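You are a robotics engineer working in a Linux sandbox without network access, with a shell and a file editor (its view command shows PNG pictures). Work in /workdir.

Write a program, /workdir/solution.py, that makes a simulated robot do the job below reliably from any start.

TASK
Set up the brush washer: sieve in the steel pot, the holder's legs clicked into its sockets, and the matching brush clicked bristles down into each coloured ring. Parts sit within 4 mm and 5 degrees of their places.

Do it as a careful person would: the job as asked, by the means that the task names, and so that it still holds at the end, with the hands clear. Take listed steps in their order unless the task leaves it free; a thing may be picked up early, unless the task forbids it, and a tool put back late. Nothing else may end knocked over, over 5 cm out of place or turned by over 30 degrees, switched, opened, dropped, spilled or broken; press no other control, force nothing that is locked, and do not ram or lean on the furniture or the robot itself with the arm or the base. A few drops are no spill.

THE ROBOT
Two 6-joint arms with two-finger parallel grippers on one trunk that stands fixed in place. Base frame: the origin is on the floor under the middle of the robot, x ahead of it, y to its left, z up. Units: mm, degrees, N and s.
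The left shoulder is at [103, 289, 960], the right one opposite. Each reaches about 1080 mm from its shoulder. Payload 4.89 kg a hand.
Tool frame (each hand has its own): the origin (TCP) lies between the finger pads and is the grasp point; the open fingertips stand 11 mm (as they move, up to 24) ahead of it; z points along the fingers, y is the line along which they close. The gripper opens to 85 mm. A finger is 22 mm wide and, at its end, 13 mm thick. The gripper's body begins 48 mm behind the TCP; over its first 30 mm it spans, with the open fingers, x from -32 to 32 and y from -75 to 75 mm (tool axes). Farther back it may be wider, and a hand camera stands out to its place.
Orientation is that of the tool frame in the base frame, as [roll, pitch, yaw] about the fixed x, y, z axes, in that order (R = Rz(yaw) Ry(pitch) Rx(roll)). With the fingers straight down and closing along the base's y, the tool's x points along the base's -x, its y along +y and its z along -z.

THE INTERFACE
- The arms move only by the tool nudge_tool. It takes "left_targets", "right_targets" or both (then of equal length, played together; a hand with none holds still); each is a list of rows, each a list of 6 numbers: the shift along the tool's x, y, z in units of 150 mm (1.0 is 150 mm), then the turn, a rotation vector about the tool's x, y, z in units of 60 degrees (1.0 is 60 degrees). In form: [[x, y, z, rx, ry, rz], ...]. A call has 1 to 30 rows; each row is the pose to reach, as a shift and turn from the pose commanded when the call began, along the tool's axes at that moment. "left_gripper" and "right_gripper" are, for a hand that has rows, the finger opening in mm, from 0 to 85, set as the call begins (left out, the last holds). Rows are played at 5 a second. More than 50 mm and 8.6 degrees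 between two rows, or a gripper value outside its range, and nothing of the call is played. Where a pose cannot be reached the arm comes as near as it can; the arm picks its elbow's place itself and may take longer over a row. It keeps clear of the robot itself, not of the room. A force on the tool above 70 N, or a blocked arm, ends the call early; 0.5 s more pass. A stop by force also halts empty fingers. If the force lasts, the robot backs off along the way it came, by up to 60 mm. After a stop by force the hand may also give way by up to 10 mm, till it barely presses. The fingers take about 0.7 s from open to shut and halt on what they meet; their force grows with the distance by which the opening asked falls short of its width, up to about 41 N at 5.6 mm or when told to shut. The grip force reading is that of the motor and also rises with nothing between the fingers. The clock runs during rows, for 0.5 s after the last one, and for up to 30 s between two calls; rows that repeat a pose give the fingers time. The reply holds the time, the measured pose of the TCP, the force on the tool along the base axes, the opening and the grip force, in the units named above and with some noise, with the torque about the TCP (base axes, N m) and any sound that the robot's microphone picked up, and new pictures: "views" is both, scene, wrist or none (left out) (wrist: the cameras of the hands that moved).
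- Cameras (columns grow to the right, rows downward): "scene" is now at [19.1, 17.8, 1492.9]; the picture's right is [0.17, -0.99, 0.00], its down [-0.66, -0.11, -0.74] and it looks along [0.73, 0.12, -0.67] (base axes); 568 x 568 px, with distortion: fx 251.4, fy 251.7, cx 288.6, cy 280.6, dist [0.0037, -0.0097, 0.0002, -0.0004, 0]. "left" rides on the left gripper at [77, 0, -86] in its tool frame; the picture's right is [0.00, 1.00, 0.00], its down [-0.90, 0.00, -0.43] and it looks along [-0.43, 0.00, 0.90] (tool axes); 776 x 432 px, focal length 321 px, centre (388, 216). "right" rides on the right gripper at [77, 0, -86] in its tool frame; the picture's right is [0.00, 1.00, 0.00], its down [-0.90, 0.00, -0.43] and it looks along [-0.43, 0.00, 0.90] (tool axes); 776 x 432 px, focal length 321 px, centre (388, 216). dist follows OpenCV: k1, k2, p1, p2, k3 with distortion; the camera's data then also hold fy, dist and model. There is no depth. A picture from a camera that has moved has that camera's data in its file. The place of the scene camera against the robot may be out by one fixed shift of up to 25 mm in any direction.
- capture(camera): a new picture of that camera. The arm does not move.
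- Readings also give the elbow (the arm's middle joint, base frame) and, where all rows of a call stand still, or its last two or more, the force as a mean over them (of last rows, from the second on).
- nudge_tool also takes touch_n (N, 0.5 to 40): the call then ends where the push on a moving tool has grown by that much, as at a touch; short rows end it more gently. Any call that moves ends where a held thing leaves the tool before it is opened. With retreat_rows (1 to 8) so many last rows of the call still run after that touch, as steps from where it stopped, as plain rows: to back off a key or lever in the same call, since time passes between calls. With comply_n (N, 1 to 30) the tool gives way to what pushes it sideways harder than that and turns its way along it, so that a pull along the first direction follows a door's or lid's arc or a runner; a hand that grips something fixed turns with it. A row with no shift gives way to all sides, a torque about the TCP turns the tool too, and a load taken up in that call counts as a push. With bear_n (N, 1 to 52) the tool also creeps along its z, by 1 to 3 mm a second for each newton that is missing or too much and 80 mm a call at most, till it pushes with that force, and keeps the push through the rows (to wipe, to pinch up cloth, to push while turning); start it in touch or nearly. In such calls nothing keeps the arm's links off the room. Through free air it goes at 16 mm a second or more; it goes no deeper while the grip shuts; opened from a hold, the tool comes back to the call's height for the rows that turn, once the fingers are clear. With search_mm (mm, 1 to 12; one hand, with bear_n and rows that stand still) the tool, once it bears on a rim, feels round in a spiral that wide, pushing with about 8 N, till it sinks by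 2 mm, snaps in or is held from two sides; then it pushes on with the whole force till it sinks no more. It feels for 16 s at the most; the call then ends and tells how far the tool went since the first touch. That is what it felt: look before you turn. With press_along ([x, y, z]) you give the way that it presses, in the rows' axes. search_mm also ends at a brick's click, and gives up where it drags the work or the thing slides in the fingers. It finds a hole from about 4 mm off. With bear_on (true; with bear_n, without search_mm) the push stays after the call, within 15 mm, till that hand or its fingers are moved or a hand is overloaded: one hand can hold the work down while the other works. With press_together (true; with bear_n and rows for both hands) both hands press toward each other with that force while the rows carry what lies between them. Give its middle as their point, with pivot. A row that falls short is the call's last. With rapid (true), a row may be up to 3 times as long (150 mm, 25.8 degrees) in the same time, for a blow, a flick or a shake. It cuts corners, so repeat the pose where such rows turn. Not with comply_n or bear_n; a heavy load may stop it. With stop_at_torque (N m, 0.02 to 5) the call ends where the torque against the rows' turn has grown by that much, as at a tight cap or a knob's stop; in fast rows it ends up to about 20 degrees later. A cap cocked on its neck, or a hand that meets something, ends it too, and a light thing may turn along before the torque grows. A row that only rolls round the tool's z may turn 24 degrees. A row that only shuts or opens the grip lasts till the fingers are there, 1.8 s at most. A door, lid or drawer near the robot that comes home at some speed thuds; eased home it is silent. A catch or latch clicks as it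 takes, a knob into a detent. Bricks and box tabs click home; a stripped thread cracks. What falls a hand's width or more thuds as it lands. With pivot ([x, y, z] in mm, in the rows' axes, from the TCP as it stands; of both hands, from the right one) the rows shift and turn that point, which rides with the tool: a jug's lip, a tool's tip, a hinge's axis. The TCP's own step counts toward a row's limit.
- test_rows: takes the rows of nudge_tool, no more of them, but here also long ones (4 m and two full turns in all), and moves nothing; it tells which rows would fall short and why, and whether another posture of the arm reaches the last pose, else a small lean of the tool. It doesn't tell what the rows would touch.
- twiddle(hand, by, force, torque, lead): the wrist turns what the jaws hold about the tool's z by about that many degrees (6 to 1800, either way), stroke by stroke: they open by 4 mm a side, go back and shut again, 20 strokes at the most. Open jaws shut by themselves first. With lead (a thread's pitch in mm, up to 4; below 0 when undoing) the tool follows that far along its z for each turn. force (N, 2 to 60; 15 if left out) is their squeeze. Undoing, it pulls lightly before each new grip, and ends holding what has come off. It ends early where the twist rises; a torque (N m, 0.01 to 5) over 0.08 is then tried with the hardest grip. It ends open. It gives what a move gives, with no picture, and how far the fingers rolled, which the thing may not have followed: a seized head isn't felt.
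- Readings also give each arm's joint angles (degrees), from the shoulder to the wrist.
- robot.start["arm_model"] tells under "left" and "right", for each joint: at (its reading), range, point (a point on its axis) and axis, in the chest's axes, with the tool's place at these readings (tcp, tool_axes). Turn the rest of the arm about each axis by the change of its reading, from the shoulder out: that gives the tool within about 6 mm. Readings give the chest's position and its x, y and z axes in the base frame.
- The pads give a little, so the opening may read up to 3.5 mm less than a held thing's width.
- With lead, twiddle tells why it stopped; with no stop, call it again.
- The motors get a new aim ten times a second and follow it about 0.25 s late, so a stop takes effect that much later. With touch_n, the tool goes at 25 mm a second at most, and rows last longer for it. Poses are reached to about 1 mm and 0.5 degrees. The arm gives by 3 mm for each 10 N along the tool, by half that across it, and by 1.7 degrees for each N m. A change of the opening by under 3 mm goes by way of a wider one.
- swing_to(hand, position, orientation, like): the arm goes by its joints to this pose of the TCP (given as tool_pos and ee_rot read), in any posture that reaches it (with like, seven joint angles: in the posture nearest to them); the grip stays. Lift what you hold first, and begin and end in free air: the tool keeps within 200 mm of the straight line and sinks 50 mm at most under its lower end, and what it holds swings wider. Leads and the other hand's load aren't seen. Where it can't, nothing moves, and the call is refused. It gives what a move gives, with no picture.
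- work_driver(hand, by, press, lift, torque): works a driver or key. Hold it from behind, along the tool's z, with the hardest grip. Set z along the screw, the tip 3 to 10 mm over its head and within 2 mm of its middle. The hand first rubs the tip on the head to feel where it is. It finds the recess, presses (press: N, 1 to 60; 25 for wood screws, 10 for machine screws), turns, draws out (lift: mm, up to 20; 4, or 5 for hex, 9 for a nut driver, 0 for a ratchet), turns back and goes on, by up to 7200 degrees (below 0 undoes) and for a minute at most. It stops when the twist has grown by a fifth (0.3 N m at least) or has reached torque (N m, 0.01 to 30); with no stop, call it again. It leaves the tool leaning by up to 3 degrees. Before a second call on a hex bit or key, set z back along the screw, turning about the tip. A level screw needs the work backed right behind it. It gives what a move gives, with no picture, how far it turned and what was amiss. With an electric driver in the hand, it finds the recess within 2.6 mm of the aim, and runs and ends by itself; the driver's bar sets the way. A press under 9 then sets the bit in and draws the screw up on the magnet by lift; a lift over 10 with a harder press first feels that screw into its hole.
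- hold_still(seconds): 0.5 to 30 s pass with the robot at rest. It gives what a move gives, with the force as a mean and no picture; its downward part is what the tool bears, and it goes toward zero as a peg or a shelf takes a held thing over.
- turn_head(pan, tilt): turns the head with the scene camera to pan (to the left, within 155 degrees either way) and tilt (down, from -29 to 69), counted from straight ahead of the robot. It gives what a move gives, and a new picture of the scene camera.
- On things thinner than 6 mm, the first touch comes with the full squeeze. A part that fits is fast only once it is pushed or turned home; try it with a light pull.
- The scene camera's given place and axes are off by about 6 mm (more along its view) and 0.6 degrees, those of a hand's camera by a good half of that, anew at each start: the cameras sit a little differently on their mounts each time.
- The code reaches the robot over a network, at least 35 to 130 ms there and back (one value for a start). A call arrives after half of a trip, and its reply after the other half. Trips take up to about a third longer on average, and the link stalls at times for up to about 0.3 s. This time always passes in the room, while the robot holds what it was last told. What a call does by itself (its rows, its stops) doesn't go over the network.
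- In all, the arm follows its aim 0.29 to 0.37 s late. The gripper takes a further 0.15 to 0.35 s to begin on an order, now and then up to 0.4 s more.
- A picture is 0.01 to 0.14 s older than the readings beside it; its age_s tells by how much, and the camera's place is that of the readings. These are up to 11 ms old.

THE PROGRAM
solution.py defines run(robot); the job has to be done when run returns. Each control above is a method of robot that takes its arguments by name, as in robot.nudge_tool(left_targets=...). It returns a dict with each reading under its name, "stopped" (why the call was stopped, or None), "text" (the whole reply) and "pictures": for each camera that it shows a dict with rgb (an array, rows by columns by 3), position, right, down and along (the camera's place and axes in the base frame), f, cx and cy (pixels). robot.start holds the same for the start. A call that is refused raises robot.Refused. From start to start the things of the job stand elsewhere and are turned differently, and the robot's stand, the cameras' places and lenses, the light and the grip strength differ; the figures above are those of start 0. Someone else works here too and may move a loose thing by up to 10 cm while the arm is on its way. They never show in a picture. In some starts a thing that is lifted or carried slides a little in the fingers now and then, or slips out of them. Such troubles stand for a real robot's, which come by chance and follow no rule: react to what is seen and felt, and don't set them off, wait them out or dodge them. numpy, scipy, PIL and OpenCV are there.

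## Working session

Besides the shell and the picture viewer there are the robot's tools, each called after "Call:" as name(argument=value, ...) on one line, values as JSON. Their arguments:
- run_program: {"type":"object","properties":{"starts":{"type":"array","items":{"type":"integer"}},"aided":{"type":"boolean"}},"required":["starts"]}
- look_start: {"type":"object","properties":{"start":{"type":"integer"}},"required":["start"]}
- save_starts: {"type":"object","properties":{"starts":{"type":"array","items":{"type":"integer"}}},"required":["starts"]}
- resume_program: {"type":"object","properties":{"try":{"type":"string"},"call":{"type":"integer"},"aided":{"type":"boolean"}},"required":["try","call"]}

Start 0 reads:
time_s: 0.0
left_tool_pos: [612.4, 461.0, 1080.5]
left_ee_rot: [180.0, 0.0, 180.0]
left_contact_force: [0.0, -0.4, -0.1]
left_ft_torque: [0.01, 0.0, -0.02]
left_grip_width: 85.1
left_finger_force: 0.1
left_joint angles: [-18.2, 6.8, 0.0, 92.0, 98.7, 90.0, -18.2]
left_elbow: [111.2, 430.4, 1382.5]
right_tool_pos: [545.3, -130.0, 1081.0]
right_ee_rot: [180.0, 0.0, 180.0]
right_contact_force: [-0.4, -0.5, -0.5]
right_ft_torque: [0.0, 0.01, 0.0]
right_grip_width: 85.3
right_finger_force: 0.0
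right_joint angles: [17.2, 8.3, 0.0, 90.1, 98.5, 90.0, 17.2]
right_elbow: [114.7, -395.6, 1380.8]
chest position: [0.0, 0.0, 960.2]
chest axes: [[1.0, 0.0, 0.0], [0.0, 1.0, 0.0], [0.0, 0.0, 1.0]]
head pan, tilt: [9.6, 41.9]
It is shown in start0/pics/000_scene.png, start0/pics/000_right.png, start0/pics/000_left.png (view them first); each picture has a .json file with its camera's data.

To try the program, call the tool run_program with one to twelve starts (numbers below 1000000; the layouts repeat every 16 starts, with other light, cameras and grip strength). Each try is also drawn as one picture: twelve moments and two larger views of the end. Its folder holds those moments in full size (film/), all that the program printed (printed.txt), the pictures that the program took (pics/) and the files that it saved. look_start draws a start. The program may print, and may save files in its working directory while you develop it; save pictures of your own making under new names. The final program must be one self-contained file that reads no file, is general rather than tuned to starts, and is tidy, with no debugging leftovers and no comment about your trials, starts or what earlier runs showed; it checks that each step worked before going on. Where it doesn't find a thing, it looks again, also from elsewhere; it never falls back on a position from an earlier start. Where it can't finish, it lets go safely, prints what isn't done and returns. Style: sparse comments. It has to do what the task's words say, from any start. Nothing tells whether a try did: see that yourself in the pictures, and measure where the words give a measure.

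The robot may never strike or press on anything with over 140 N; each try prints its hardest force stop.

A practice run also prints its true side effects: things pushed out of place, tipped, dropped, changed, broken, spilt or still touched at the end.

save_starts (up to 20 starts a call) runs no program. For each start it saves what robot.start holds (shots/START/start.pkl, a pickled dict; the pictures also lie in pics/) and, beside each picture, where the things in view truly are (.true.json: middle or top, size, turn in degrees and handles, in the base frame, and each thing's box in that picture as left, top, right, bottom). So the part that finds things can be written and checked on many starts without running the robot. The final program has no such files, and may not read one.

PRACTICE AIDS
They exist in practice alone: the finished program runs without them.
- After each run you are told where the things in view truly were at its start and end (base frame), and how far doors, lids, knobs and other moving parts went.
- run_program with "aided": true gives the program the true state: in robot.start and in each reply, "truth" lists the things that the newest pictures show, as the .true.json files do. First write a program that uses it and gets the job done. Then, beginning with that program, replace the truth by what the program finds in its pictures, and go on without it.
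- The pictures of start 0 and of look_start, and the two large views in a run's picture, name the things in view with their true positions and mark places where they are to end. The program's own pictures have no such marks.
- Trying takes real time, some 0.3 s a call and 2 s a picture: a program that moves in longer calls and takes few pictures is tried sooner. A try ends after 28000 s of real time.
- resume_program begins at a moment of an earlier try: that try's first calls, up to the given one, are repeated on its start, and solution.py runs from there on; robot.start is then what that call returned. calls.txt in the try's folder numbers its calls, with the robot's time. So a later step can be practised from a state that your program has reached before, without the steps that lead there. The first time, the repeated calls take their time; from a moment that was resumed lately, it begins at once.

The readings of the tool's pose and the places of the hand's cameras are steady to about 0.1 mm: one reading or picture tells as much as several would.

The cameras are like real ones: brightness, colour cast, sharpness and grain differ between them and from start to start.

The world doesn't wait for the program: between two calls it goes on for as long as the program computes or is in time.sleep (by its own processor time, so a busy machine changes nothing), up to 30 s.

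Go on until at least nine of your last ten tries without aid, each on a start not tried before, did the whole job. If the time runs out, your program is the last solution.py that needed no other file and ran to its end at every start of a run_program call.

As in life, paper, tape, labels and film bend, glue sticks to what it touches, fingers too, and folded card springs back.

```bash
cd /workdir; ls -laR . | head -50; cat start0/pics/*.json; nproc; free -g
```

```text
.:
total 16
drwxr-xr-x  4 agent agent 4096 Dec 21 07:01 .
drwxr-xr-x 22 root  root  4096 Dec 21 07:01 ..
drwxr-xr-x  2 agent agent 4096 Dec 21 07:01 pics
drwxr-xr-x  3 agent agent 4096 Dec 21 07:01 start0

./pics:
total 8
drwxr-xr-x 2 agent agent 4096 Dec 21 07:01 .
drwxr-xr-x 4 agent agent 4096 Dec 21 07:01 ..

./start0:
total 12
drwxr-xr-x 3 agent agent 4096 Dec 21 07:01 .
drwxr-xr-x 4 agent agent 4096 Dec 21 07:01 ..
drwxr-xr-x 2 agent agent 4096 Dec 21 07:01 pics

./start0/pics:
total 1252
drwxr-xr-x 2 agent agent   4096 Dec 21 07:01 .
drwxr-xr-x 3 agent agent   4096 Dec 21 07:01 ..
-rw-r--r-- 1 agent agent    192 Jan  1  1970 000_left.json
-rw-r--r-- 1 agent agent 410828 Jan  1  1970 000_left.png
-rw-r--r-- 1 agent agent    191 Jan  1  1970 000_right.json
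-rw-r--r-- 1 agent agent 391676 Jan  1  1970 000_right.png
-rw-r--r-- 1 agent agent    272 Jan  1  1970 000_scene.json
-rw-r--r-- 1 agent agent 453713 Jan  1  1970 000_scene.png
{"position": [535.5, 460.7, 1167.0], "right": [0.0002, 1.0, 0.001], "down": [0.9026, -0.0006, 0.4305], "along": [0.4305, 0.0009, -0.9026], "f": 321.2, "cx": 388.0, "cy": 216.0, "age_s": 0.041}{"position": [468.4, -129.9, 1166.1], "right": [0.0, 1.0, 0.0009], "down": [0.9025, -0.0005, 0.4309], "along": [0.4309, 0.0009, -0.9025], "f": 321.2, "cx": 388.0, "cy": 216.0, "age_s": 0.034}{"position": [19.1, 17.8, 1492.9], "right": [0.1668, -0.986, 0.0], "down": [-0.6585, -0.1114, -0.7443], "along": [0.7338, 0.1241, -0.6679], "f": 251.4, "cx": 288.6, "cy": 280.6, "fy": 251.7, "dist": [0.0037, -0.0097, 0.0002, -0.0004, 0], "model": "radial", "age_s": 0.028}2
               total        used        free      shared  buff/cache   available
Mem:               3           0           3           0           0           3
Swap:              0           0           0
```

View /workdir/start0/pics/000_scene.png

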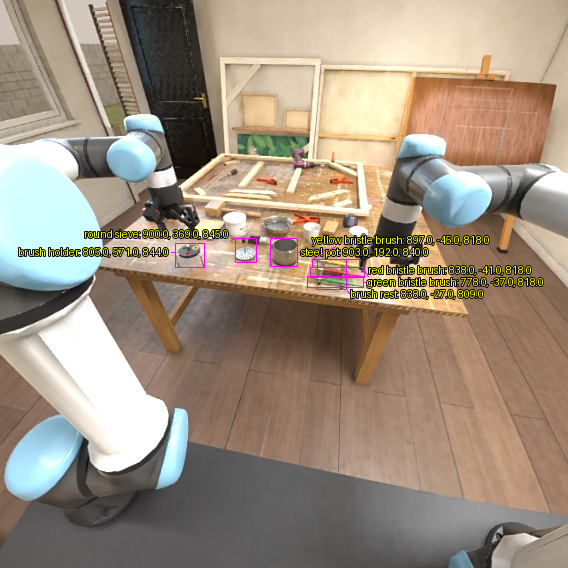

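View /workdir/start0/pics/000_right.png

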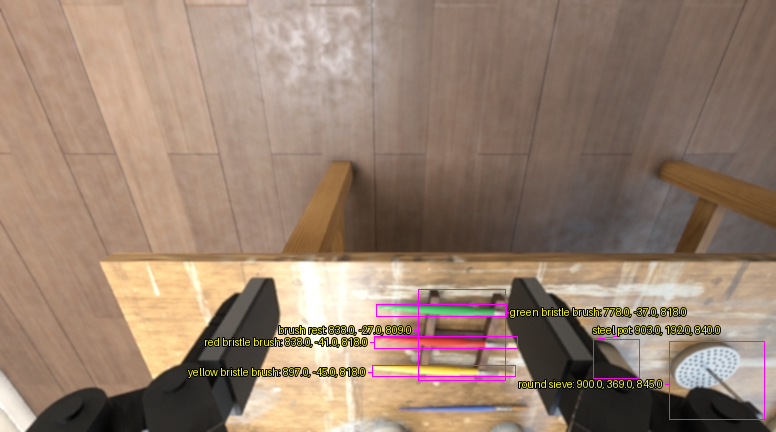

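View /workdir/start0/pics/000_left.png

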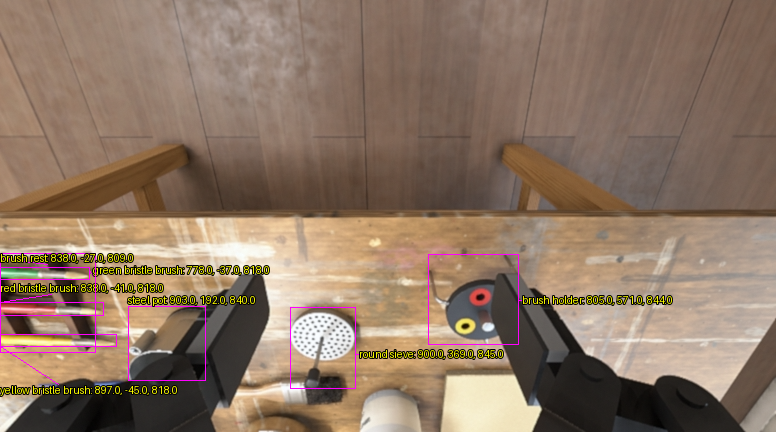

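Call:
save_starts(starts=[0,1,2,3,4,5,6,7,8,9,10,11,12,13,14,15])

```text
shots/0: start.pkl, pics/000_scene.true.json, pics/000_right.true.json, pics/000_left.true.json
shots/1: start.pkl, pics/000_scene.true.json, pics/000_right.true.json, pics/000_left.true.json
shots/2: start.pkl, pics/000_scene.true.json, pics/000_right.true.json, pics/000_left.true.json
shots/3: start.pkl, pics/000_scene.true.json, pics/000_right.true.json, pics/000_left.true.json
shots/4: start.pkl, pics/000_scene.true.json, pics/000_right.true.json, pics/000_left.true.json
shots/5: start.pkl, pics/000_scene.true.json, pics/000_right.true.json, pics/000_left.true.json
shots/6: start.pkl, pics/000_scene.true.json, pics/000_right.true.json, pics/000_left.true.json
shots/7: start.pkl, pics/000_scene.true.json, pics/000_right.true.json, pics/000_left.true.json
shots/8: start.pkl, pics/000_scene.true.json, pics/000_right.true.json, pics/000_left.true.json
shots/9: start.pkl, pics/000_scene.true.json, pics/000_right.true.json, pics/000_left.true.json
shots/10: start.pkl, pics/000_scene.true.json, pics/000_right.true.json, pics/000_left.true.json
shots/11: start.pkl, pics/000_scene.true.json, pics/000_right.true.json, pics/000_left.true.json
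shots/12: start.pkl, pics/000_scene.true.json, pics/000_right.true.json, pics/000_left.true.json
shots/13: start.pkl, pics/000_scene.true.json, pics/000_right.true.json, pics/000_left.true.json
shots/14: start.pkl, pics/000_scene.true.json, pics/000_right.true.json, pics/000_left.true.json
shots/15: start.pkl, pics/000_scene.true.json, pics/000_right.true.json, pics/000_left.true.json
```

Call:
look_start(start=1)

```text
time_s: 0.0
left_tool_pos: [491.7, 268.9, 1154.0]
left_ee_rot: [180.0, 0.0, 180.0]
left_contact_force: [0.1, -0.1, 0.0]
left_ft_torque: [0.03, -0.03, -0.03]
left_grip_width: 85.1
left_finger_force: 0.1
left_joint angles: [2.2, -7.3, 0.0, 95.2, 87.9, 90.0, 2.2]
left_elbow: [3.4, 415.9, 1379.9]
right_tool_pos: [579.8, -162.0, 1112.9]
right_ee_rot: [180.0, 0.0, 180.0]
right_contact_force: [0.1, 0.0, 0.6]
right_ft_torque: [-0.02, -0.01, -0.01]
right_grip_width: 85.1
right_finger_force: 0.1
right_joint angles: [13.0, 9.9, 0.0, 83.5, 93.5, 90.0, 13.0]
right_elbow: [129.2, -394.9, 1380.0]
chest position: [0.1, -0.1, 960.0]
chest axes: [[1.0, 0.0, 0.0], [0.0, 1.0, 0.0], [0.0, 0.0, 1.0]]
head pan, tilt: [6.1, 43.4]
pictures: runs/002_start1/pics/000_scene.png, runs/002_start1/pics/000_right.png, runs/002_start1/pics/000_left.png
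```

```bash
cd /workdir; cat shots/0/pics/000_scene.true.json; echo; cat shots/0/pics/000_left.true.json; echo; python3 -c "
import pickle
d=pickle.load(open('shots/0/start.pkl','rb'))
for k,v in d.items():
    if k!='pictures': print(k,':',v)
for k,v in d['pictures'].items(): print(k,{a:(b if a!='rgb' else b.shape) for a,b in v.items()})
"; python3 -V; python3 -c "import cv2,scipy,numpy;print(cv2.__version__,scipy.__version__,numpy.__version__)"; pip list 2>/dev/null
```

```text
{"time_s": 0.0, "things": [{"name": "steel pot", "centre": [903.0, 192.0, 840.0], "size": [116.0, 118.0, 80.0], "yaw": 0.0, "tilt": 0, "foot_top_z": [800.0, 880.0], "box": [270, 238, 297, 266]}, {"name": "round sieve", "centre": [900.0, 369.0, 845.0], "size": [94.0, 94.0, 90.0], "yaw": 80.0, "tilt": 0, "foot_top_z": [800.0, 890.0], "box": [235, 238, 256, 262]}, {"name": "brush holder", "centre": [805.0, 571.0, 844.0], "size": [110.0, 106.0, 89.0], "yaw": 164.0, "tilt": 0, "foot_top_z": [800.0, 889.0], "box": [175, 243, 204, 267]}, {"name": "red bristle brush", "centre": [838.0, -41.0, 818.0], "size": [13.0, 13.0, 223.0], "yaw": 176.0, "tilt": 90, "foot_top_z": [811.0, 825.0], "box": [310, 267, 364, 277]}, {"name": "yellow bristle brush", "centre": [897.0, -45.0, 818.0], "size": [13.0, 13.0, 223.0], "yaw": 176.0, "tilt": 90, "foot_top_z": [811.0, 825.0], "box": [312, 259, 359, 267]}, {"name": "green bristle brush", "centre": [778.0, -37.0, 818.0], "size": [13.0, 13.0, 223.0], "yaw": 176.0, "tilt": 90, "foot_top_z": [811.0, 825.0], "box": [307, 276, 363, 287]}, {"name": "brush rest", "centre": [838.0, -27.0, 809.0], "size": [102.0, 160.0, 18.0], "yaw": -94.0, "tilt": 0, "foot_top_z": [800.0, 818.0], "box": [317, 259, 346, 289]}]}
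{"time_s": 0.0, "things": [{"name": "steel pot", "centre": [903.0, 192.0, 840.0], "size": [116.0, 118.0, 80.0], "yaw": 0.0, "tilt": 0, "foot_top_z": [800.0, 880.0], "box": [128, 306, 205, 380]}, {"name": "round sieve", "centre": [900.0, 369.0, 845.0], "size": [94.0, 94.0, 90.0], "yaw": 80.0, "tilt": 0, "foot_top_z": [800.0, 890.0], "box": [290, 307, 355, 388]}, {"name": "brush holder", "centre": [805.0, 571.0, 844.0], "size": [110.0, 106.0, 89.0], "yaw": 164.0, "tilt": 0, "foot_top_z": [800.0, 889.0], "box": [428, 254, 518, 344]}, {"name": "red bristle brush", "centre": [838.0, -41.0, 818.0], "size": [13.0, 13.0, 223.0], "yaw": 176.0, "tilt": 90, "foot_top_z": [811.0, 825.0], "box": [0, 302, 103, 315]}, {"name": "yellow bristle brush", "centre": [897.0, -45.0, 818.0], "size": [13.0, 13.0, 223.0], "yaw": 176.0, "tilt": 90, "foot_top_z": [811.0, 825.0], "box": [0, 334, 116, 346]}, {"name": "green bristle brush", "centre": [778.0, -37.0, 818.0], "size": [13.0, 13.0, 223.0], "yaw": 176.0, "tilt": 90, "foot_top_z": [811.0, 825.0], "box": [0, 267, 89, 279]}, {"name": "brush rest", "centre": [838.0, -27.0, 809.0], "size": [102.0, 160.0, 18.0], "yaw": -94.0, "tilt": 0, "foot_top_z": [800.0, 818.0], "box": [0, 253, 95, 352]}]}
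stopped : None
text : time_s: 0.0
left_tool_pos: [612.4, 461.0, 1080.5]
left_ee_rot: [180.0, 0.0, 180.0]
left_contact_force: [0.0, -0.4, -0.1]
left_ft_torque: [0.01, 0.0, -0.02]
left_grip_width: 85.1
left_finger_force: 0.1
left_joint angles: [-18.2, 6.8, 0.0, 92.0, 98.7, 90.0, -18.2]
left_elbow: [111.2, 430.4, 1382.5]
right_tool_pos: [545.3, -130.0, 1081.0]
right_ee_rot: [180.0, 0.0, 180.0]
right_contact_force: [-0.4, -0.5, -0.5]
right_ft_torque: [0.0, 0.01, 0.0]
right_grip_width: 85.3
right_finger_force: 0.0
right_joint angles: [17.2, 8.3, 0.0, 90.1, 98.5, 90.0, 17.2]
right_elbow: [114.7, -395.6, 1380.8]
chest position: [0.0, 0.0, 960.2]
chest axes: [[1.0, 0.0, 0.0], [0.0, 1.0, 0.0], [0.0, 0.0, 1.0]]
head pan, tilt: [9.6, 41.9]
time_s : 0.0
left_tool_pos : [612.4, 461.0, 1080.5]
left_ee_rot : [180.0, 0.0, 180.0]
left_contact_force : [0.0, -0.4, -0.1]
left_ft_torque : [0.01, 0.0, -0.02]
left_grip_width : 85.1
left_finger_force : 0.1
left_joint angles : [-18.2, 6.8, 0.0, 92.0, 98.7, 90.0, -18.2]
left_elbow : [111.2, 430.4, 1382.5]
right_tool_pos : [545.3, -130.0, 1081.0]
right_ee_rot : [180.0, 0.0, 180.0]
right_contact_force : [-0.4, -0.5, -0.5]
right_ft_torque : [0.0, 0.01, 0.0]
right_grip_width : 85.3
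right_finger_force : 0.0
right_joint angles : [17.2, 8.3, 0.0, 90.1, 98.5, 90.0, 17.2]
right_elbow : [114.7, -395.6, 1380.8]
chest position : [0.0, 0.0, 960.2]
chest axes : [[1.0, 0.0, 0.0], [0.0, 1.0, 0.0], [0.0, 0.0, 1.0]]
head pan, tilt : [9.6, 41.9]
arm_model : {'left': {'at': [-18.22, 6.75, 0.0, 91.99, 98.74, 90.0, -18.22], 'range': [[-170.0, 170.0], [-95.0, 112.0], [0.0, 0.0], [2.0, 164.0], [-66.0, 273.0], [-170.0, 170.0], [-175.0, 175.0]], 'point': [[60.0, 420.0, 0.0], [103.1, 288.9, 0.0], [103.1, 288.9, 0.0], [109.7, 429.0, 422.0], [477.7, 550.1, 362.5], [517.4, 429.5, 362.5], [612.4, 460.7, 262.5]], 'axis': [[0.0, 0.0, -1.0], [-0.3126, 0.9499, 0.0], [0.0, 0.0, 0.0], [-0.3126, 0.9499, 0.0], [0.3126, -0.9499, 0.0], [0.9499, 0.3126, 0.0001], [-0.0001, 0.0, 1.0]], 'slides': [False, False, False, False, False, False, False], 'tcp': [612.4, 460.7, 120.4], 'tool_axes': [[-1.0, 0.0, -0.0001], [0.0, 1.0, 0.0], [0.0001, 0.0, -1.0]]}, 'right': {'at': [17.17, 8.33, 0.0, 90.14, 98.49, 90.0, 17.16], 'range': [[-170.0, 170.0], [-95.0, 112.0], [0.0, 0.0], [2.0, 164.0], [-66.0, 273.0], [-170.0, 170.0], [-175.0, 175.0]], 'point': [[60.0, -420.0, 0.0], [19.3, -288.1, 0.0], [19.3, -288.1, 0.0], [116.7, -395.1, 420.5], [487.2, -280.7, 362.8], [449.7, -159.4, 362.8], [545.3, -129.9, 262.8]], 'axis': [[0.0, 0.0, 1.0], [-0.2951, 0.9555, 0.0], [0.0, 0.0, 0.0], [-0.2951, 0.9555, 0.0], [0.2951, -0.9555, 0.0], [-0.9555, -0.2951, -0.0003], [0.0003, 0.0, -1.0]], 'slides': [False, False, False, False, False, False, False], 'tcp': [545.3, -129.9, 120.8], 'tool_axes': [[-1.0, -0.0001, -0.0003], [-0.0001, 1.0, 0.0], [0.0003, 0.0, -1.0]]}}
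scene {'position': array([  19.1,   17.8, 1492.9]), 'right': array([ 0.1668, -0.986 ,  0.    ]), 'down': array([-0.6585, -0.1114, -0.7443]), 'along': array([ 0.7338,  0.1241, -0.6679]), 'f': 251.4, 'cx': 288.6, 'cy': 280.6, 'fy': 251.7, 'dist': array([ 0.0037, -0.0097,  0.0002, -0.0004,  0.    ]), 'model': 'radial', 'age_s': 0.028, 'rgb': (568, 568, 3)}
right {'position': array([ 468.4, -129.9, 1166.1]), 'right': array([0.e+00, 1.e+00, 9.e-04]), 'down': array([ 9.025e-01, -5.000e-04,  4.309e-01]), 'along': array([ 4.309e-01,  9.000e-04, -9.025e-01]), 'f': 321.2, 'cx': 388.0, 'cy': 216.0, 'age_s': 0.034, 'rgb': (432, 776, 3)}
left {'position': array([ 535.5,  460.7, 1167. ]), 'right': array([2.e-04, 1.e+00, 1.e-03]), 'down': array([ 9.026e-01, -6.000e-04,  4.305e-01]), 'along': array([ 4.305e-01,  9.000e-04, -9.026e-01]), 'f': 321.2, 'cx': 388.0, 'cy': 216.0, 'age_s': 0.041, 'rgb': (432, 776, 3)}
Python 3.13.15
4.12.0 1.16.1 2.3.5
```

View /workdir/runs/002_start1/pics/000_scene.png

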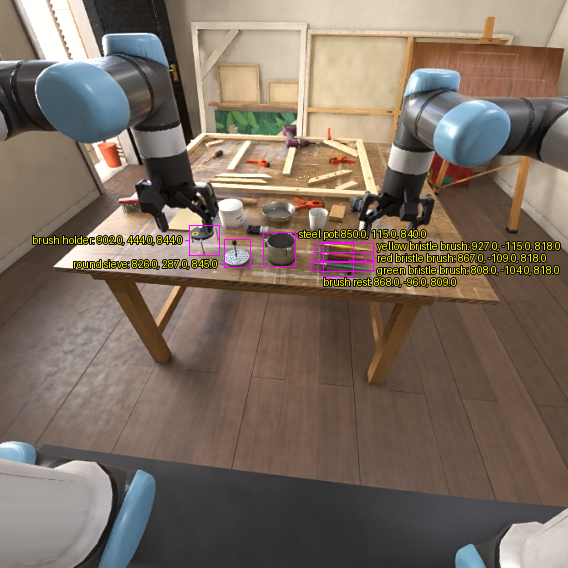

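```bash
cd /workdir; python3 -c "
import json,pickle
from PIL import Image
for s in range(16):
    d=pickle.load(open(f'shots/{s}/start.pkl','rb'))
    print('---',s,d['left_tool_pos'],d['right_tool_pos'],d['head pan, tilt'],{k:(v['f'],v['rgb'].shape,v.get('dist')) for k,v in d['pictures'].items()})
    for t in json.load(open(f'shots/{s}/pics/000_scene.true.json'))['things']:
        print('   ',t['name'],t['centre'],t['size'],t['yaw'],t['tilt'],t['foot_top_z'],{k:v for k,v in t.items() if k not in ('name','centre','size','yaw','tilt','foot_top_z','box')})
M=Image.new('RGB',(4*500,4*330))
for s in range(16):
    d=pickle.load(open(f'shots/{s}/start.pkl','rb'))
    im=Image.fromarray(d['pictures']['scene']['rgb']); w,h=im.size
    M.paste(im.crop((w//2-170,h//2-130,w//2+170,h//2+94)).resize((500,330),Image.LANCZOS),((s%4)*500,(s//4)*330))
M.save('/tmp/m.png')
"
```

```text
--- 0 [612.4, 461.0, 1080.5] [545.3, -130.0, 1081.0] [9.6, 41.9] {'scene': (251.4, (568, 568, 3), array([ 0.0037, -0.0097,  0.0002, -0.0004,  0.    ])), 'right': (321.2, (432, 776, 3), None), 'left': (321.2, (432, 776, 3), None)}
    steel pot [903.0, 192.0, 840.0] [116.0, 118.0, 80.0] 0.0 0 [800.0, 880.0] {}
    round sieve [900.0, 369.0, 845.0] [94.0, 94.0, 90.0] 80.0 0 [800.0, 890.0] {}
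    brush holder [805.0, 571.0, 844.0] [110.0, 106.0, 89.0] 164.0 0 [800.0, 889.0] {}
    red bristle brush [838.0, -41.0, 818.0] [13.0, 13.0, 223.0] 176.0 90 [811.0, 825.0] {}
    yellow bristle brush [897.0, -45.0, 818.0] [13.0, 13.0, 223.0] 176.0 90 [811.0, 825.0] {}
    green bristle brush [778.0, -37.0, 818.0] [13.0, 13.0, 223.0] 176.0 90 [811.0, 825.0] {}
    brush rest [838.0, -27.0, 809.0] [102.0, 160.0, 18.0] -94.0 0 [800.0, 818.0] {}
--- 1 [491.7, 268.9, 1154.0] [579.8, -162.0, 1112.9] [6.1, 43.4] {'scene': (276.9, (568, 568, 3), array([ 0.0037, -0.0097,  0.0002, -0.0004,  0.    ])), 'right': (321.2, (432, 776, 3), None), 'left': (321.2, (432, 776, 3), None)}
    steel pot [850.0, 115.0, 840.0] [116.0, 118.0, 80.0] 124.0 0 [800.0, 880.0] {}
    round sieve [826.0, 287.0, 845.0] [94.0, 94.0, 90.0] 157.0 0 [800.0, 890.0] {}
    brush holder [902.0, 444.0, 844.0] [110.0, 106.0, 89.0] -16.0 0 [800.0, 889.0] {}
    red bristle brush [867.0, -109.0, 818.0] [13.0, 13.0, 223.0] 174.0 90 [811.0, 825.0] {}
    yellow bristle brush [927.0, -115.0, 818.0] [13.0, 13.0, 223.0] 174.0 90 [811.0, 825.0] {}
    green bristle brush [808.0, -104.0, 818.0] [13.0, 13.0, 223.0] 174.0 90 [811.0, 825.0] {}
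    brush rest [868.0, -96.0, 809.0] [102.0, 160.0, 18.0] -96.0 0 [800.0, 818.0] {}
--- 2 [493.6, 265.2, 1168.1] [419.9, -557.3, 1067.1] [12.2, 42.1] {'scene': (246.2, (568, 568, 3), array([ 0.0037, -0.0097,  0.0002, -0.0004,  0.    ])), 'right': (321.2, (432, 776, 3), None), 'left': (321.2, (432, 776, 3), None)}
    steel pot [812.0, 107.0, 840.0] [116.0, 118.0, 80.0] -85.0 0 [800.0, 880.0] {}
    round sieve [818.0, 264.0, 845.0] [94.0, 94.0, 90.0] -46.0 0 [800.0, 890.0] {}
    brush holder [826.0, 450.0, 844.0] [110.0, 106.0, 89.0] 31.0 0 [800.0, 889.0] {}
    red bristle brush [839.0, -92.0, 818.0] [13.0, 13.0, 223.0] 175.0 90 [811.0, 825.0] {}
    yellow bristle brush [899.0, -96.0, 818.0] [13.0, 13.0, 223.0] 175.0 90 [811.0, 825.0] {}
    green bristle brush [779.0, -87.0, 818.0] [13.0, 13.0, 223.0] 175.0 90 [811.0, 825.0] {}
--- 3 [485.7, 279.7, 1065.5] [534.4, -169.2, 1132.1] [3.4, 44.5] {'scene': (274.8, (568, 568, 3), array([ 0.0037, -0.0097,  0.0002, -0.0004,  0.    ])), 'right': (321.2, (432, 776, 3), None), 'left': (321.2, (432, 776, 3), None)}
    steel pot [755.0, 112.0, 840.0] [116.0, 118.0, 80.0] -154.0 0 [800.0, 880.0] {}
    round sieve [731.0, 297.0, 845.0] [94.0, 94.0, 90.0] -111.0 0 [800.0, 890.0] {}
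    brush holder [751.0, 445.0, 844.0] [110.0, 106.0, 89.0] -95.0 0 [800.0, 889.0] {}
    red bristle brush [729.0, -128.0, 818.0] [13.0, 13.0, 223.0] 171.0 90 [811.0, 825.0] {}
    yellow bristle brush [788.0, -137.0, 818.0] [13.0, 13.0, 223.0] 171.0 90 [811.0, 825.0] {}
    green bristle brush [670.0, -119.0, 818.0] [13.0, 13.0, 223.0] 171.0 90 [811.0, 825.0] {}
    brush rest [731.0, -115.0, 809.0] [102.0, 160.0, 18.0] -99.0 0 [800.0, 818.0] {}
--- 4 [581.0, 319.4, 1087.0] [550.7, -104.7, 1078.9] [11.2, 41.5] {'scene': (242.7, (568, 568, 3), array([ 0.0037, -0.0097,  0.0002, -0.0004,  0.    ])), 'right': (321.2, (432, 776, 3), None), 'left': (321.2, (432, 776, 3), None)}
    steel pot [789.0, 102.0, 840.0] [116.0, 118.0, 80.0] 84.0 0 [800.0, 880.0] {}
    round sieve [832.0, 304.0, 845.0] [94.0, 94.0, 90.0] -30.0 0 [800.0, 890.0] {}
    brush holder [841.0, 463.0, 844.0] [110.0, 106.0, 89.0] -54.0 0 [800.0, 889.0] {}
    red bristle brush [775.0, -135.0, 818.0] [13.0, 13.0, 223.0] -171.0 90 [811.0, 825.0] {}
    yellow bristle brush [835.0, -125.0, 818.0] [13.0, 13.0, 223.0] -171.0 90 [811.0, 825.0] {}
    green bristle brush [716.0, -144.0, 818.0] [13.0, 13.0, 223.0] -171.0 90 [811.0, 825.0] {}
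    brush rest [773.0, -121.0, 809.0] [102.0, 160.0, 18.0] -81.0 0 [800.0, 818.0] {}
--- 5 [657.6, 341.0, 1112.6] [550.6, -105.1, 1114.8] [2.7, 29.9] {'scene': (255.3, (568, 568, 3), array([ 0.0037, -0.0097,  0.0002, -0.0004,  0.    ])), 'right': (321.2, (432, 776, 3), None), 'left': (321.2, (432, 776, 3), None)}
    steel pot [754.0, 105.0, 840.0] [116.0, 118.0, 80.0] -180.0 0 [800.0, 880.0] {}
    round sieve [765.0, 255.0, 845.0] [94.0, 94.0, 90.0] -16.0 0 [800.0, 890.0] {}
    brush holder [818.0, 426.0, 844.0] [110.0, 106.0, 89.0] 132.0 0 [800.0, 889.0] {}
    red bristle brush [836.0, -117.0, 818.0] [13.0, 13.0, 223.0] -170.0 90 [811.0, 825.0] {}
    yellow bristle brush [895.0, -106.0, 818.0] [13.0, 13.0, 223.0] -170.0 90 [811.0, 825.0] {}
    green bristle brush [777.0, -127.0, 818.0] [13.0, 13.0, 223.0] -170.0 90 [811.0, 825.0] {}
    brush rest [833.0, -103.0, 809.0] [102.0, 160.0, 18.0] -80.0 0 [800.0, 818.0] {}
    gesso tub lid [1030.0, 370.0, 884.0] [110.0, 110.0, 12.0] 0.0 0 [878.0, 890.0] {}
--- 6 [580.7, 515.4, 1124.0] [420.0, -529.5, 1102.4] [17.6, 27.3] {'scene': (275.4, (568, 568, 3), array([ 0.0037, -0.0097,  0.0002, -0.0004,  0.    ])), 'right': (321.2, (432, 776, 3), None), 'left': (321.2, (432, 776, 3), None)}
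    steel pot [886.0, 212.0, 840.0] [116.0, 118.0, 80.0] -90.0 0 [800.0, 880.0] {}
    round sieve [847.0, 387.0, 845.0] [94.0, 94.0, 90.0] -21.0 0 [800.0, 890.0] {}
    brush holder [830.0, 529.0, 844.0] [110.0, 106.0, 89.0] -1.0 0 [800.0, 889.0] {}
    red bristle brush [853.0, -20.0, 818.0] [13.0, 13.0, 223.0] 177.0 90 [811.0, 825.0] {}
    yellow bristle brush [913.0, -23.0, 818.0] [13.0, 13.0, 223.0] 177.0 90 [811.0, 825.0] {}
    green bristle brush [794.0, -17.0, 818.0] [13.0, 13.0, 223.0] 177.0 90 [811.0, 825.0] {}
--- 7 [500.1, 429.0, 1167.2] [465.1, -93.4, 1156.2] [14.6, 43.1] {'scene': (245.2, (568, 568, 3), array([ 0.0037, -0.0097,  0.0002, -0.0004,  0.    ])), 'right': (321.2, (432, 776, 3), None), 'left': (321.2, (432, 776, 3), None)}
    steel pot [836.0, 176.0, 840.0] [116.0, 118.0, 80.0] -105.0 0 [800.0, 880.0] {}
    round sieve [830.0, 399.0, 845.0] [94.0, 94.0, 90.0] -56.0 0 [800.0, 890.0] {}
    brush holder [842.0, 540.0, 844.0] [110.0, 106.0, 89.0] 92.0 0 [800.0, 889.0] {}
    red bristle brush [857.0, -60.0, 818.0] [13.0, 13.0, 223.0] -164.0 90 [811.0, 825.0] {}
    yellow bristle brush [915.0, -44.0, 818.0] [13.0, 13.0, 223.0] -164.0 90 [811.0, 825.0] {}
    green bristle brush [799.0, -76.0, 818.0] [13.0, 13.0, 223.0] -164.0 90 [811.0, 825.0] {}
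--- 8 [497.8, 257.1, 1163.0] [531.7, -177.1, 1092.2] [6.2, 44.9] {'scene': (286.6, (568, 568, 3), array([ 0.0037, -0.0097,  0.0002, -0.0004,  0.    ])), 'right': (321.2, (432, 776, 3), None), 'left': (321.2, (432, 776, 3), None)}
    steel pot [844.0, 123.0, 840.0] [116.0, 118.0, 80.0] -83.0 0 [800.0, 880.0] {}
    round sieve [900.0, 281.0, 845.0] [94.0, 94.0, 90.0] -4.0 0 [800.0, 890.0] {}
    brush holder [851.0, 474.0, 844.0] [110.0, 106.0, 89.0] -119.0 0 [800.0, 889.0] {}
    red bristle brush [846.0, -118.0, 818.0] [13.0, 13.0, 223.0] -176.0 90 [811.0, 825.0] {}
    yellow bristle brush [905.0, -114.0, 818.0] [13.0, 13.0, 223.0] -176.0 90 [811.0, 825.0] {}
    green bristle brush [786.0, -123.0, 818.0] [13.0, 13.0, 223.0] -176.0 90 [811.0, 825.0] {}
    brush rest [844.0, -105.0, 809.0] [102.0, 160.0, 18.0] -86.0 0 [800.0, 818.0] {}
--- 9 [519.9, 441.3, 1066.6] [558.9, -45.1, 1065.2] [13.8, 40.8] {'scene': (280.4, (568, 568, 3), array([ 0.0037, -0.0097,  0.0002, -0.0004,  0.    ])), 'right': (321.2, (432, 776, 3), None), 'left': (321.2, (432, 776, 3), None)}
    steel pot [811.0, 224.0, 840.0] [116.0, 118.0, 80.0] 53.0 0 [800.0, 880.0] {}
    round sieve [821.0, 404.0, 845.0] [94.0, 94.0, 90.0] 24.0 0 [800.0, 890.0] {}
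    brush holder [819.0, 561.0, 844.0] [110.0, 106.0, 89.0] -39.0 0 [800.0, 889.0] {}
    red bristle brush [797.0, -20.0, 818.0] [13.0, 13.0, 223.0] 172.0 90 [811.0, 825.0] {}
    yellow bristle brush [856.0, -28.0, 818.0] [13.0, 13.0, 223.0] 172.0 90 [811.0, 825.0] {}
    green bristle brush [737.0, -11.0, 818.0] [13.0, 13.0, 223.0] 172.0 90 [811.0, 825.0] {}
    brush rest [798.0, -6.0, 809.0] [102.0, 160.0, 18.0] -98.0 0 [800.0, 818.0] {}
--- 10 [628.1, 460.4, 1126.0] [472.2, -46.2, 1164.3] [11.3, 40.1] {'scene': (286.3, (568, 568, 3), array([ 0.0037, -0.0097,  0.0002, -0.0004,  0.    ])), 'right': (321.2, (432, 776, 3), None), 'left': (321.2, (432, 776, 3), None)}
    steel pot [816.0, 209.0, 840.0] [116.0, 118.0, 80.0] 113.0 0 [800.0, 880.0] {}
    round sieve [800.0, 390.0, 845.0] [94.0, 94.0, 90.0] 2.0 0 [800.0, 890.0] {}
    brush holder [825.0, 596.0, 844.0] [110.0, 106.0, 89.0] -28.0 0 [800.0, 889.0] {}
    red bristle brush [857.0, -47.0, 818.0] [13.0, 13.0, 223.0] 144.0 90 [811.0, 825.0] {}
    yellow bristle brush [906.0, -82.0, 818.0] [13.0, 13.0, 223.0] 144.0 90 [811.0, 825.0] {}
    green bristle brush [809.0, -12.0, 818.0] [13.0, 13.0, 223.0] 144.0 90 [811.0, 825.0] {}
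--- 11 [506.7, 355.5, 1163.9] [553.4, -90.1, 1113.3] [10.8, 37.1] {'scene': (243.8, (568, 568, 3), array([ 0.0037, -0.0097,  0.0002, -0.0004,  0.    ])), 'right': (321.2, (432, 776, 3), None), 'left': (321.2, (432, 776, 3), None)}
    steel pot [793.0, 120.0, 840.0] [116.0, 118.0, 80.0] -146.0 0 [800.0, 880.0] {}
    round sieve [855.0, 328.0, 845.0] [94.0, 94.0, 90.0] 101.0 0 [800.0, 890.0] {}
    brush holder [799.0, 486.0, 844.0] [110.0, 106.0, 89.0] 2.0 0 [800.0, 889.0] {}
    red bristle brush [809.0, -117.0, 818.0] [13.0, 13.0, 223.0] -157.0 90 [811.0, 825.0] {}
    yellow bristle brush [864.0, -93.0, 818.0] [13.0, 13.0, 223.0] -157.0 90 [811.0, 825.0] {}
    green bristle brush [754.0, -140.0, 818.0] [13.0, 13.0, 223.0] -157.0 90 [811.0, 825.0] {}
    brush rest [803.0, -104.0, 809.0] [102.0, 160.0, 18.0] -67.0 0 [800.0, 818.0] {}
--- 12 [532.8, 369.9, 1094.0] [551.7, -99.1, 1071.1] [14.5, 49.8] {'scene': (304.5, (568, 568, 3), array([ 0.0037, -0.0097,  0.0002, -0.0004,  0.    ])), 'right': (321.2, (432, 776, 3), None), 'left': (321.2, (432, 776, 3), None)}
    steel pot [694.0, 163.0, 840.0] [116.0, 118.0, 80.0] 88.0 0 [800.0, 880.0] {}
    round sieve [785.0, 306.0, 845.0] [94.0, 94.0, 90.0] -38.0 0 [800.0, 890.0] {}
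    brush holder [717.0, 476.0, 844.0] [110.0, 106.0, 89.0] 43.0 0 [800.0, 889.0] {}
    red bristle brush [755.0, -84.0, 818.0] [13.0, 13.0, 223.0] -153.0 90 [811.0, 825.0] {}
    yellow bristle brush [808.0, -57.0, 818.0] [13.0, 13.0, 223.0] -153.0 90 [811.0, 825.0] {}
    green bristle brush [701.0, -110.0, 818.0] [13.0, 13.0, 223.0] -153.0 90 [811.0, 825.0] {}
    brush rest [748.0, -72.0, 809.0] [102.0, 160.0, 18.0] -63.0 0 [800.0, 818.0] {}
--- 13 [470.2, 304.9, 1109.0] [557.7, -54.9, 1081.3] [13.9, 42.2] {'scene': (303.5, (568, 568, 3), array([ 0.0037, -0.0097,  0.0002, -0.0004,  0.    ])), 'right': (321.2, (432, 776, 3), None), 'left': (321.2, (432, 776, 3), None)}
    steel pot [771.0, 160.0, 840.0] [116.0, 118.0, 80.0] 2.0 0 [800.0, 880.0] {}
    round sieve [743.0, 328.0, 845.0] [94.0, 94.0, 90.0] -77.0 0 [800.0, 890.0] {}
    brush holder [757.0, 535.0, 844.0] [110.0, 106.0, 89.0] 5.0 0 [800.0, 889.0] {}
    red bristle brush [745.0, -33.0, 818.0] [13.0, 13.0, 223.0] 178.0 90 [811.0, 825.0] {}
    yellow bristle brush [805.0, -34.0, 818.0] [13.0, 13.0, 223.0] 178.0 90 [811.0, 825.0] {}
    green bristle brush [685.0, -31.0, 818.0] [13.0, 13.0, 223.0] 178.0 90 [811.0, 825.0] {}
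    brush rest [745.0, -19.0, 809.0] [102.0, 160.0, 18.0] -91.0 0 [800.0, 818.0] {}
    art brush [910.0, -50.0, 805.0] [225.0, 9.0, 10.0] 93.0 0 [800.0, 810.0] {}
--- 14 [480.0, 388.2, 1122.9] [558.7, -44.2, 1071.1] [13.3, 45.4] {'scene': (257.8, (568, 568, 3), array([ 0.0037, -0.0097,  0.0002, -0.0004,  0.    ])), 'right': (321.2, (432, 776, 3), None), 'left': (321.2, (432, 776, 3), None)}
    steel pot [724.0, 191.0, 840.0] [116.0, 118.0, 80.0] 174.0 0 [800.0, 880.0] {}
    round sieve [784.0, 364.0, 845.0] [94.0, 94.0, 90.0] -1.0 0 [800.0, 890.0] {}
    brush holder [780.0, 530.0, 844.0] [110.0, 106.0, 89.0] -155.0 0 [800.0, 889.0] {}
    red bristle brush [724.0, -38.0, 818.0] [13.0, 13.0, 223.0] -173.0 90 [811.0, 825.0] {}
    yellow bristle brush [784.0, -30.0, 818.0] [13.0, 13.0, 223.0] -173.0 90 [811.0, 825.0] {}
    green bristle brush [665.0, -46.0, 818.0] [13.0, 13.0, 223.0] -173.0 90 [811.0, 825.0] {}
    brush rest [722.0, -25.0, 809.0] [102.0, 160.0, 18.0] -83.0 0 [800.0, 818.0] {}
    art brush [910.0, -50.0, 805.0] [225.0, 9.0, 10.0] 93.0 0 [800.0, 810.0] {}
--- 15 [474.4, 298.6, 1166.2] [472.5, -42.2, 1135.1] [11.8, 42.1] {'scene': (302.1, (568, 568, 3), array([ 0.0037, -0.0097,  0.0002, -0.0004,  0.    ])), 'right': (321.2, (432, 776, 3), None), 'left': (321.2, (432, 776, 3), None)}
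    steel pot [753.0, 187.0, 840.0] [116.0, 118.0, 80.0] 14.0 0 [800.0, 880.0] {}
    round sieve [806.0, 326.0, 845.0] [94.0, 94.0, 90.0] 92.0 0 [800.0, 890.0] {}
    brush holder [769.0, 489.0, 844.0] [110.0, 106.0, 89.0] 167.0 0 [800.0, 889.0] {}
    red bristle brush [740.0, -83.0, 818.0] [13.0, 13.0, 223.0] -167.0 90 [811.0, 825.0] {}
    yellow bristle brush [798.0, -70.0, 818.0] [13.0, 13.0, 223.0] -167.0 90 [811.0, 825.0] {}
    green bristle brush [681.0, -97.0, 818.0] [13.0, 13.0, 223.0] -167.0 90 [811.0, 825.0] {}
    brush rest [736.0, -70.0, 809.0] [102.0, 160.0, 18.0] -77.0 0 [800.0, 818.0] {}
```

View /tmp/m.png

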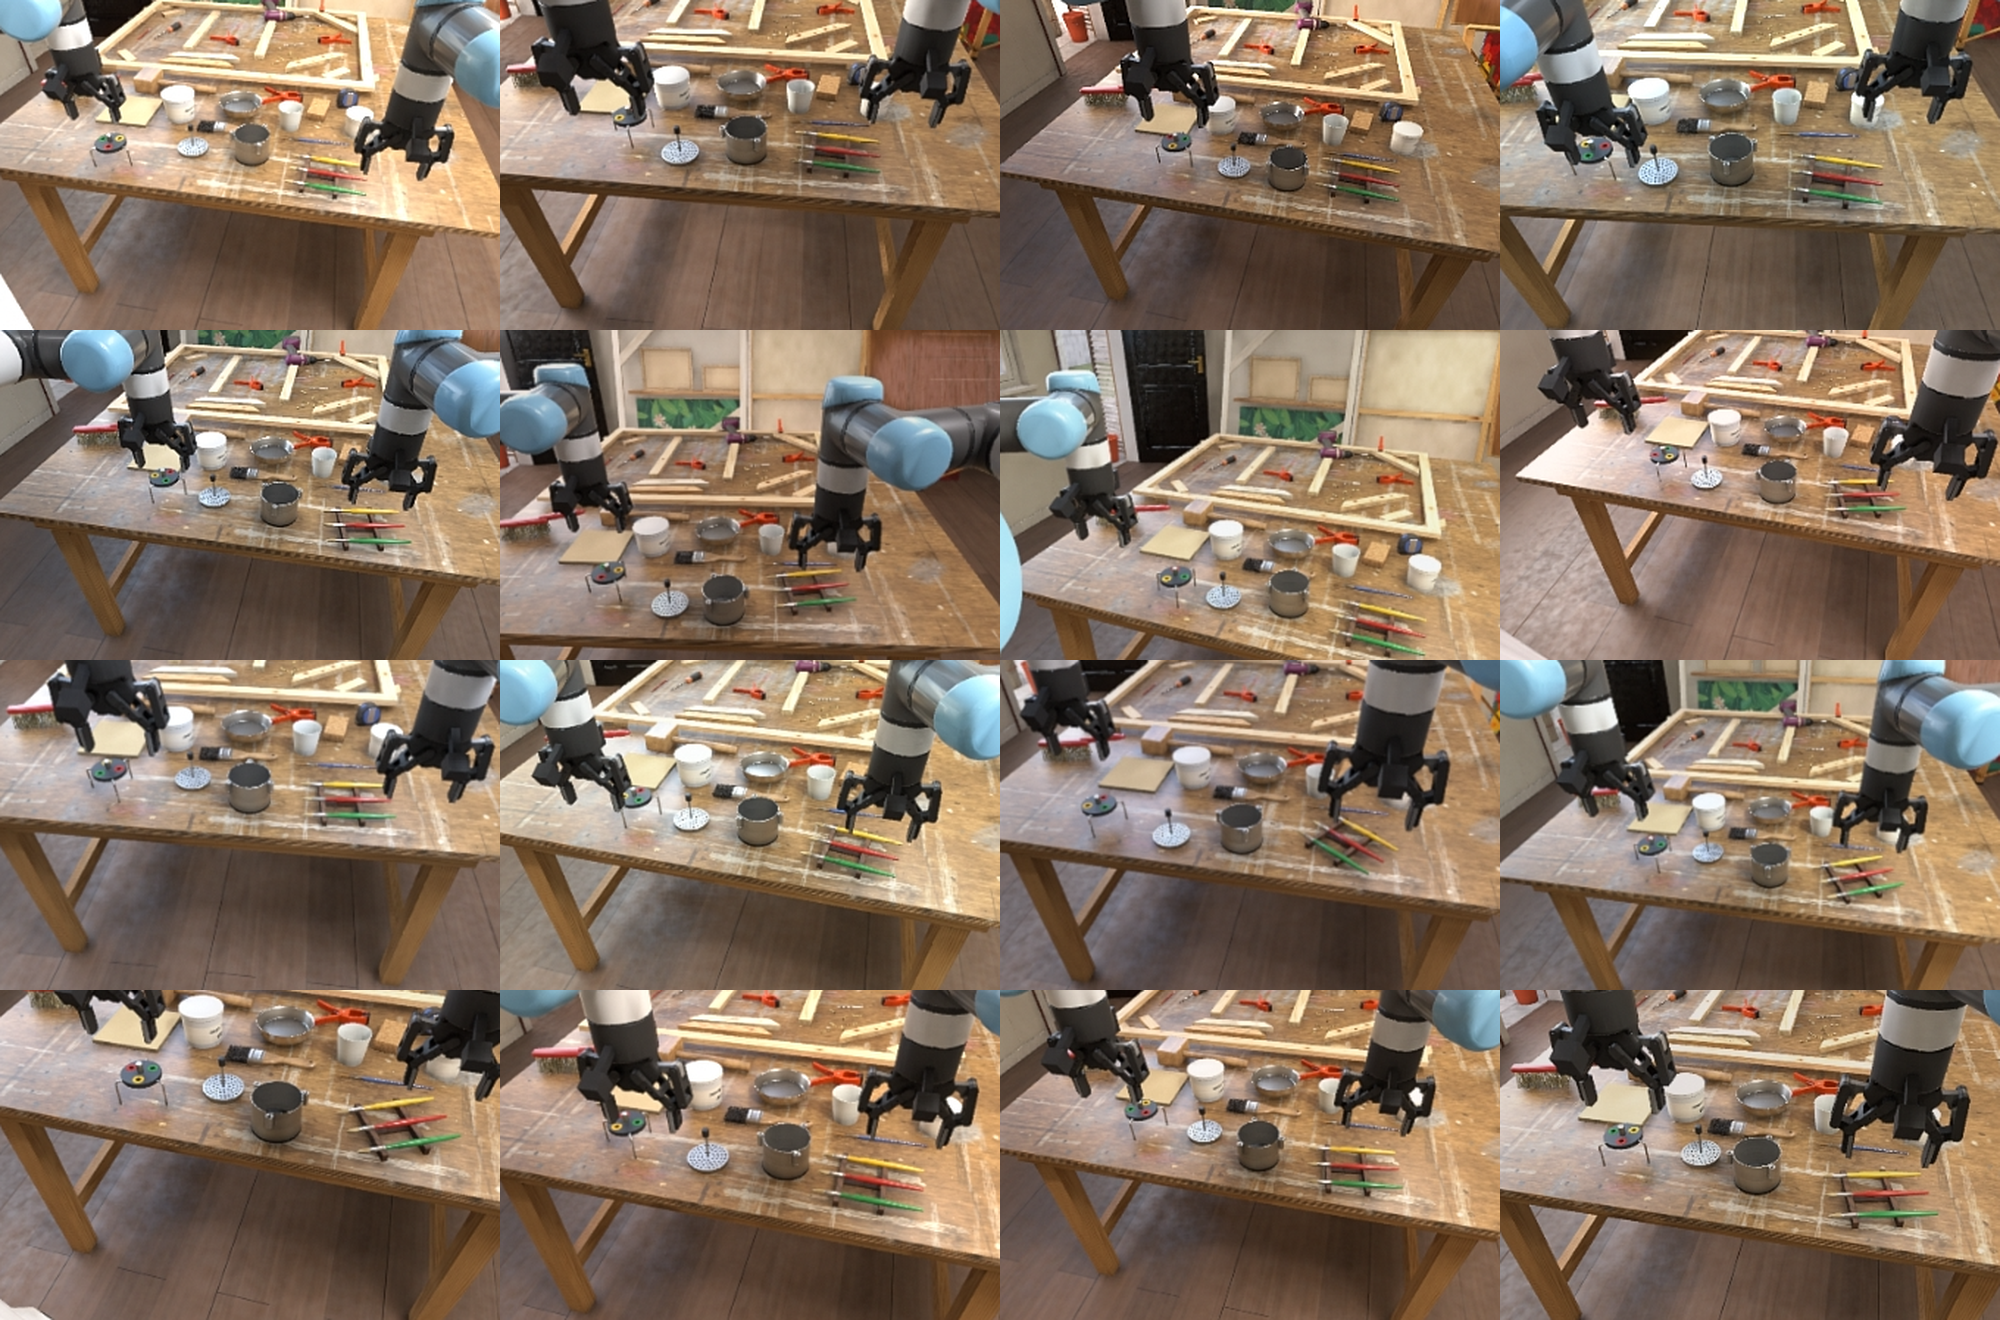

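```bash
mkdir -p /workdir/dev && cd /workdir/dev && cat > explib.py <<'EOF'
import numpy as np, pickle, json
from scipy.spatial.transform import Rotation as Rot
def unit(v): v=np.asarray(v,float); return v/np.linalg.norm(v)
def rpy(a): return Rot.from_euler('xyz',a,degrees=True).as_matrix()
def Rz(a): return Rot.from_euler('z',a,degrees=True).as_matrix()
def Ry(a): return Rot.from_euler('y',a,degrees=True).as_matrix()
def Rx(a): return Rot.from_euler('x',a,degrees=True).as_matrix()
DOWN=np.diag([-1.,1,-1])
CAMP=np.array([77,0,-86.]); CAMA=unit([-0.4305,0,0.9026])
LOG=[]
class Bot:
    def __init__(s,robot):
        s.r=robot; s.last=robot.start; s.n=0
    def pose(s,h): return np.array(s.last[h+'_tool_pos'],float), rpy(s.last[h+'_ee_rot'])
    def note(s,res,tag=''):
        s.last=res; LOG.append((tag,res)); return res
    def move(s,h,p,R=None,grip=None,step=45,astep=8,views=None,hold=1,tag='',**kw):
        p0,R0=s.pose(h)
        if R is None: R=R0
        d=R0.T@(np.asarray(p,float)-p0); w=Rot.from_matrix(R0.T@R).as_rotvec(degrees=True)
        n=int(max(1,np.ceil(np.linalg.norm(d)/step),np.ceil(np.linalg.norm(w)/astep)))
        if n+hold>30:
            s.move(h,(p0+p)/2,R0@Rot.from_rotvec(w/2,degrees=True).as_matrix(),grip,step,astep,hold=0)
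            return s.move(h,p,R,grip,step,astep,views,hold,tag,**kw)
        rows=[list(np.r_[d*t/150,w*t/60]) for t in list(np.arange(1,n+1)/n)+[1]*hold]
        a={h+'_targets':[[float(x) for x in r] for r in rows]}
        if grip is not None: a[h+'_gripper']=grip
        if views: a['views']=views
        res=s.note(s.r.nudge_tool(**a,**kw),tag)
        p1,R1=s.pose(h)
        print(tag,h,'t',res['time_s'],'err',np.round(p1-p,1),round(Rot.from_matrix(R1.T@R).magnitude()*57.3,2),'F',res[h+'_contact_force'],'w',res[h+'_grip_width'],res[h+'_finger_force'],'stop',res['stopped'],'q',res[h+'_joint angles'])
        return res
    def look(s,h,target,dist,R,tag=''):
        p=np.asarray(target,float)-R@(CAMP+CAMA*dist)
        return s.move(h,p,R,views='wrist',hold=2,tag=tag)
    def save(s):
        pickle.dump(LOG,open('log.pkl','wb'))
def truth(robot,name):
    t=robot.start['truth']
    if isinstance(t,dict): t=t.get('things',t)
    for x in t:
        if x['name']==name: return x
EOF
cat > e1.py <<'EOF'
def run(robot):
    print(robot.start['truth'])
    b=Bot(robot)
    H=np.array(truth(robot,'brush holder')['centre']); S=np.array(truth(robot,'round sieve')['centre']); P=np.array(truth(robot,'steel pot')['centre']); B=np.array(truth(robot,'red bristle brush')['centre'])
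    b.move('right',[500,-300,1100],DOWN)
    for name,c in (('holder',H),('sieve',S),('pot',P)):
        b.look('left',c,230,DOWN,name+'0')
        b.look('left',c,230,Ry(25.5)@DOWN,name+'top')
        b.look('left',c,230,Ry(-25)@DOWN,name+'low')
        b.look('left',c,230,Rz(-60)@Ry(-25)@DOWN,name+'low2')
        b.look('left',c,230,Rz(30)@Ry(-15)@DOWN,name+'low3')
        b.look('left',c,270,DOWN,name+'1')
    res=b.move('left',[500,400,1100],DOWN)
    print(res['text'])
    b.look('right',B,230,DOWN,'brush0')
    b.look('right',B,180,Ry(15)@DOWN,'brush1')
    b.look('right',B+[0,70,0],170,DOWN,'brush2')
    b.look('right',B,230,Ry(-30)@DOWN,'brush3')
    b.save()
EOF
cat explib.py e1.py > ../solution.py
```

```text
(no output)
```

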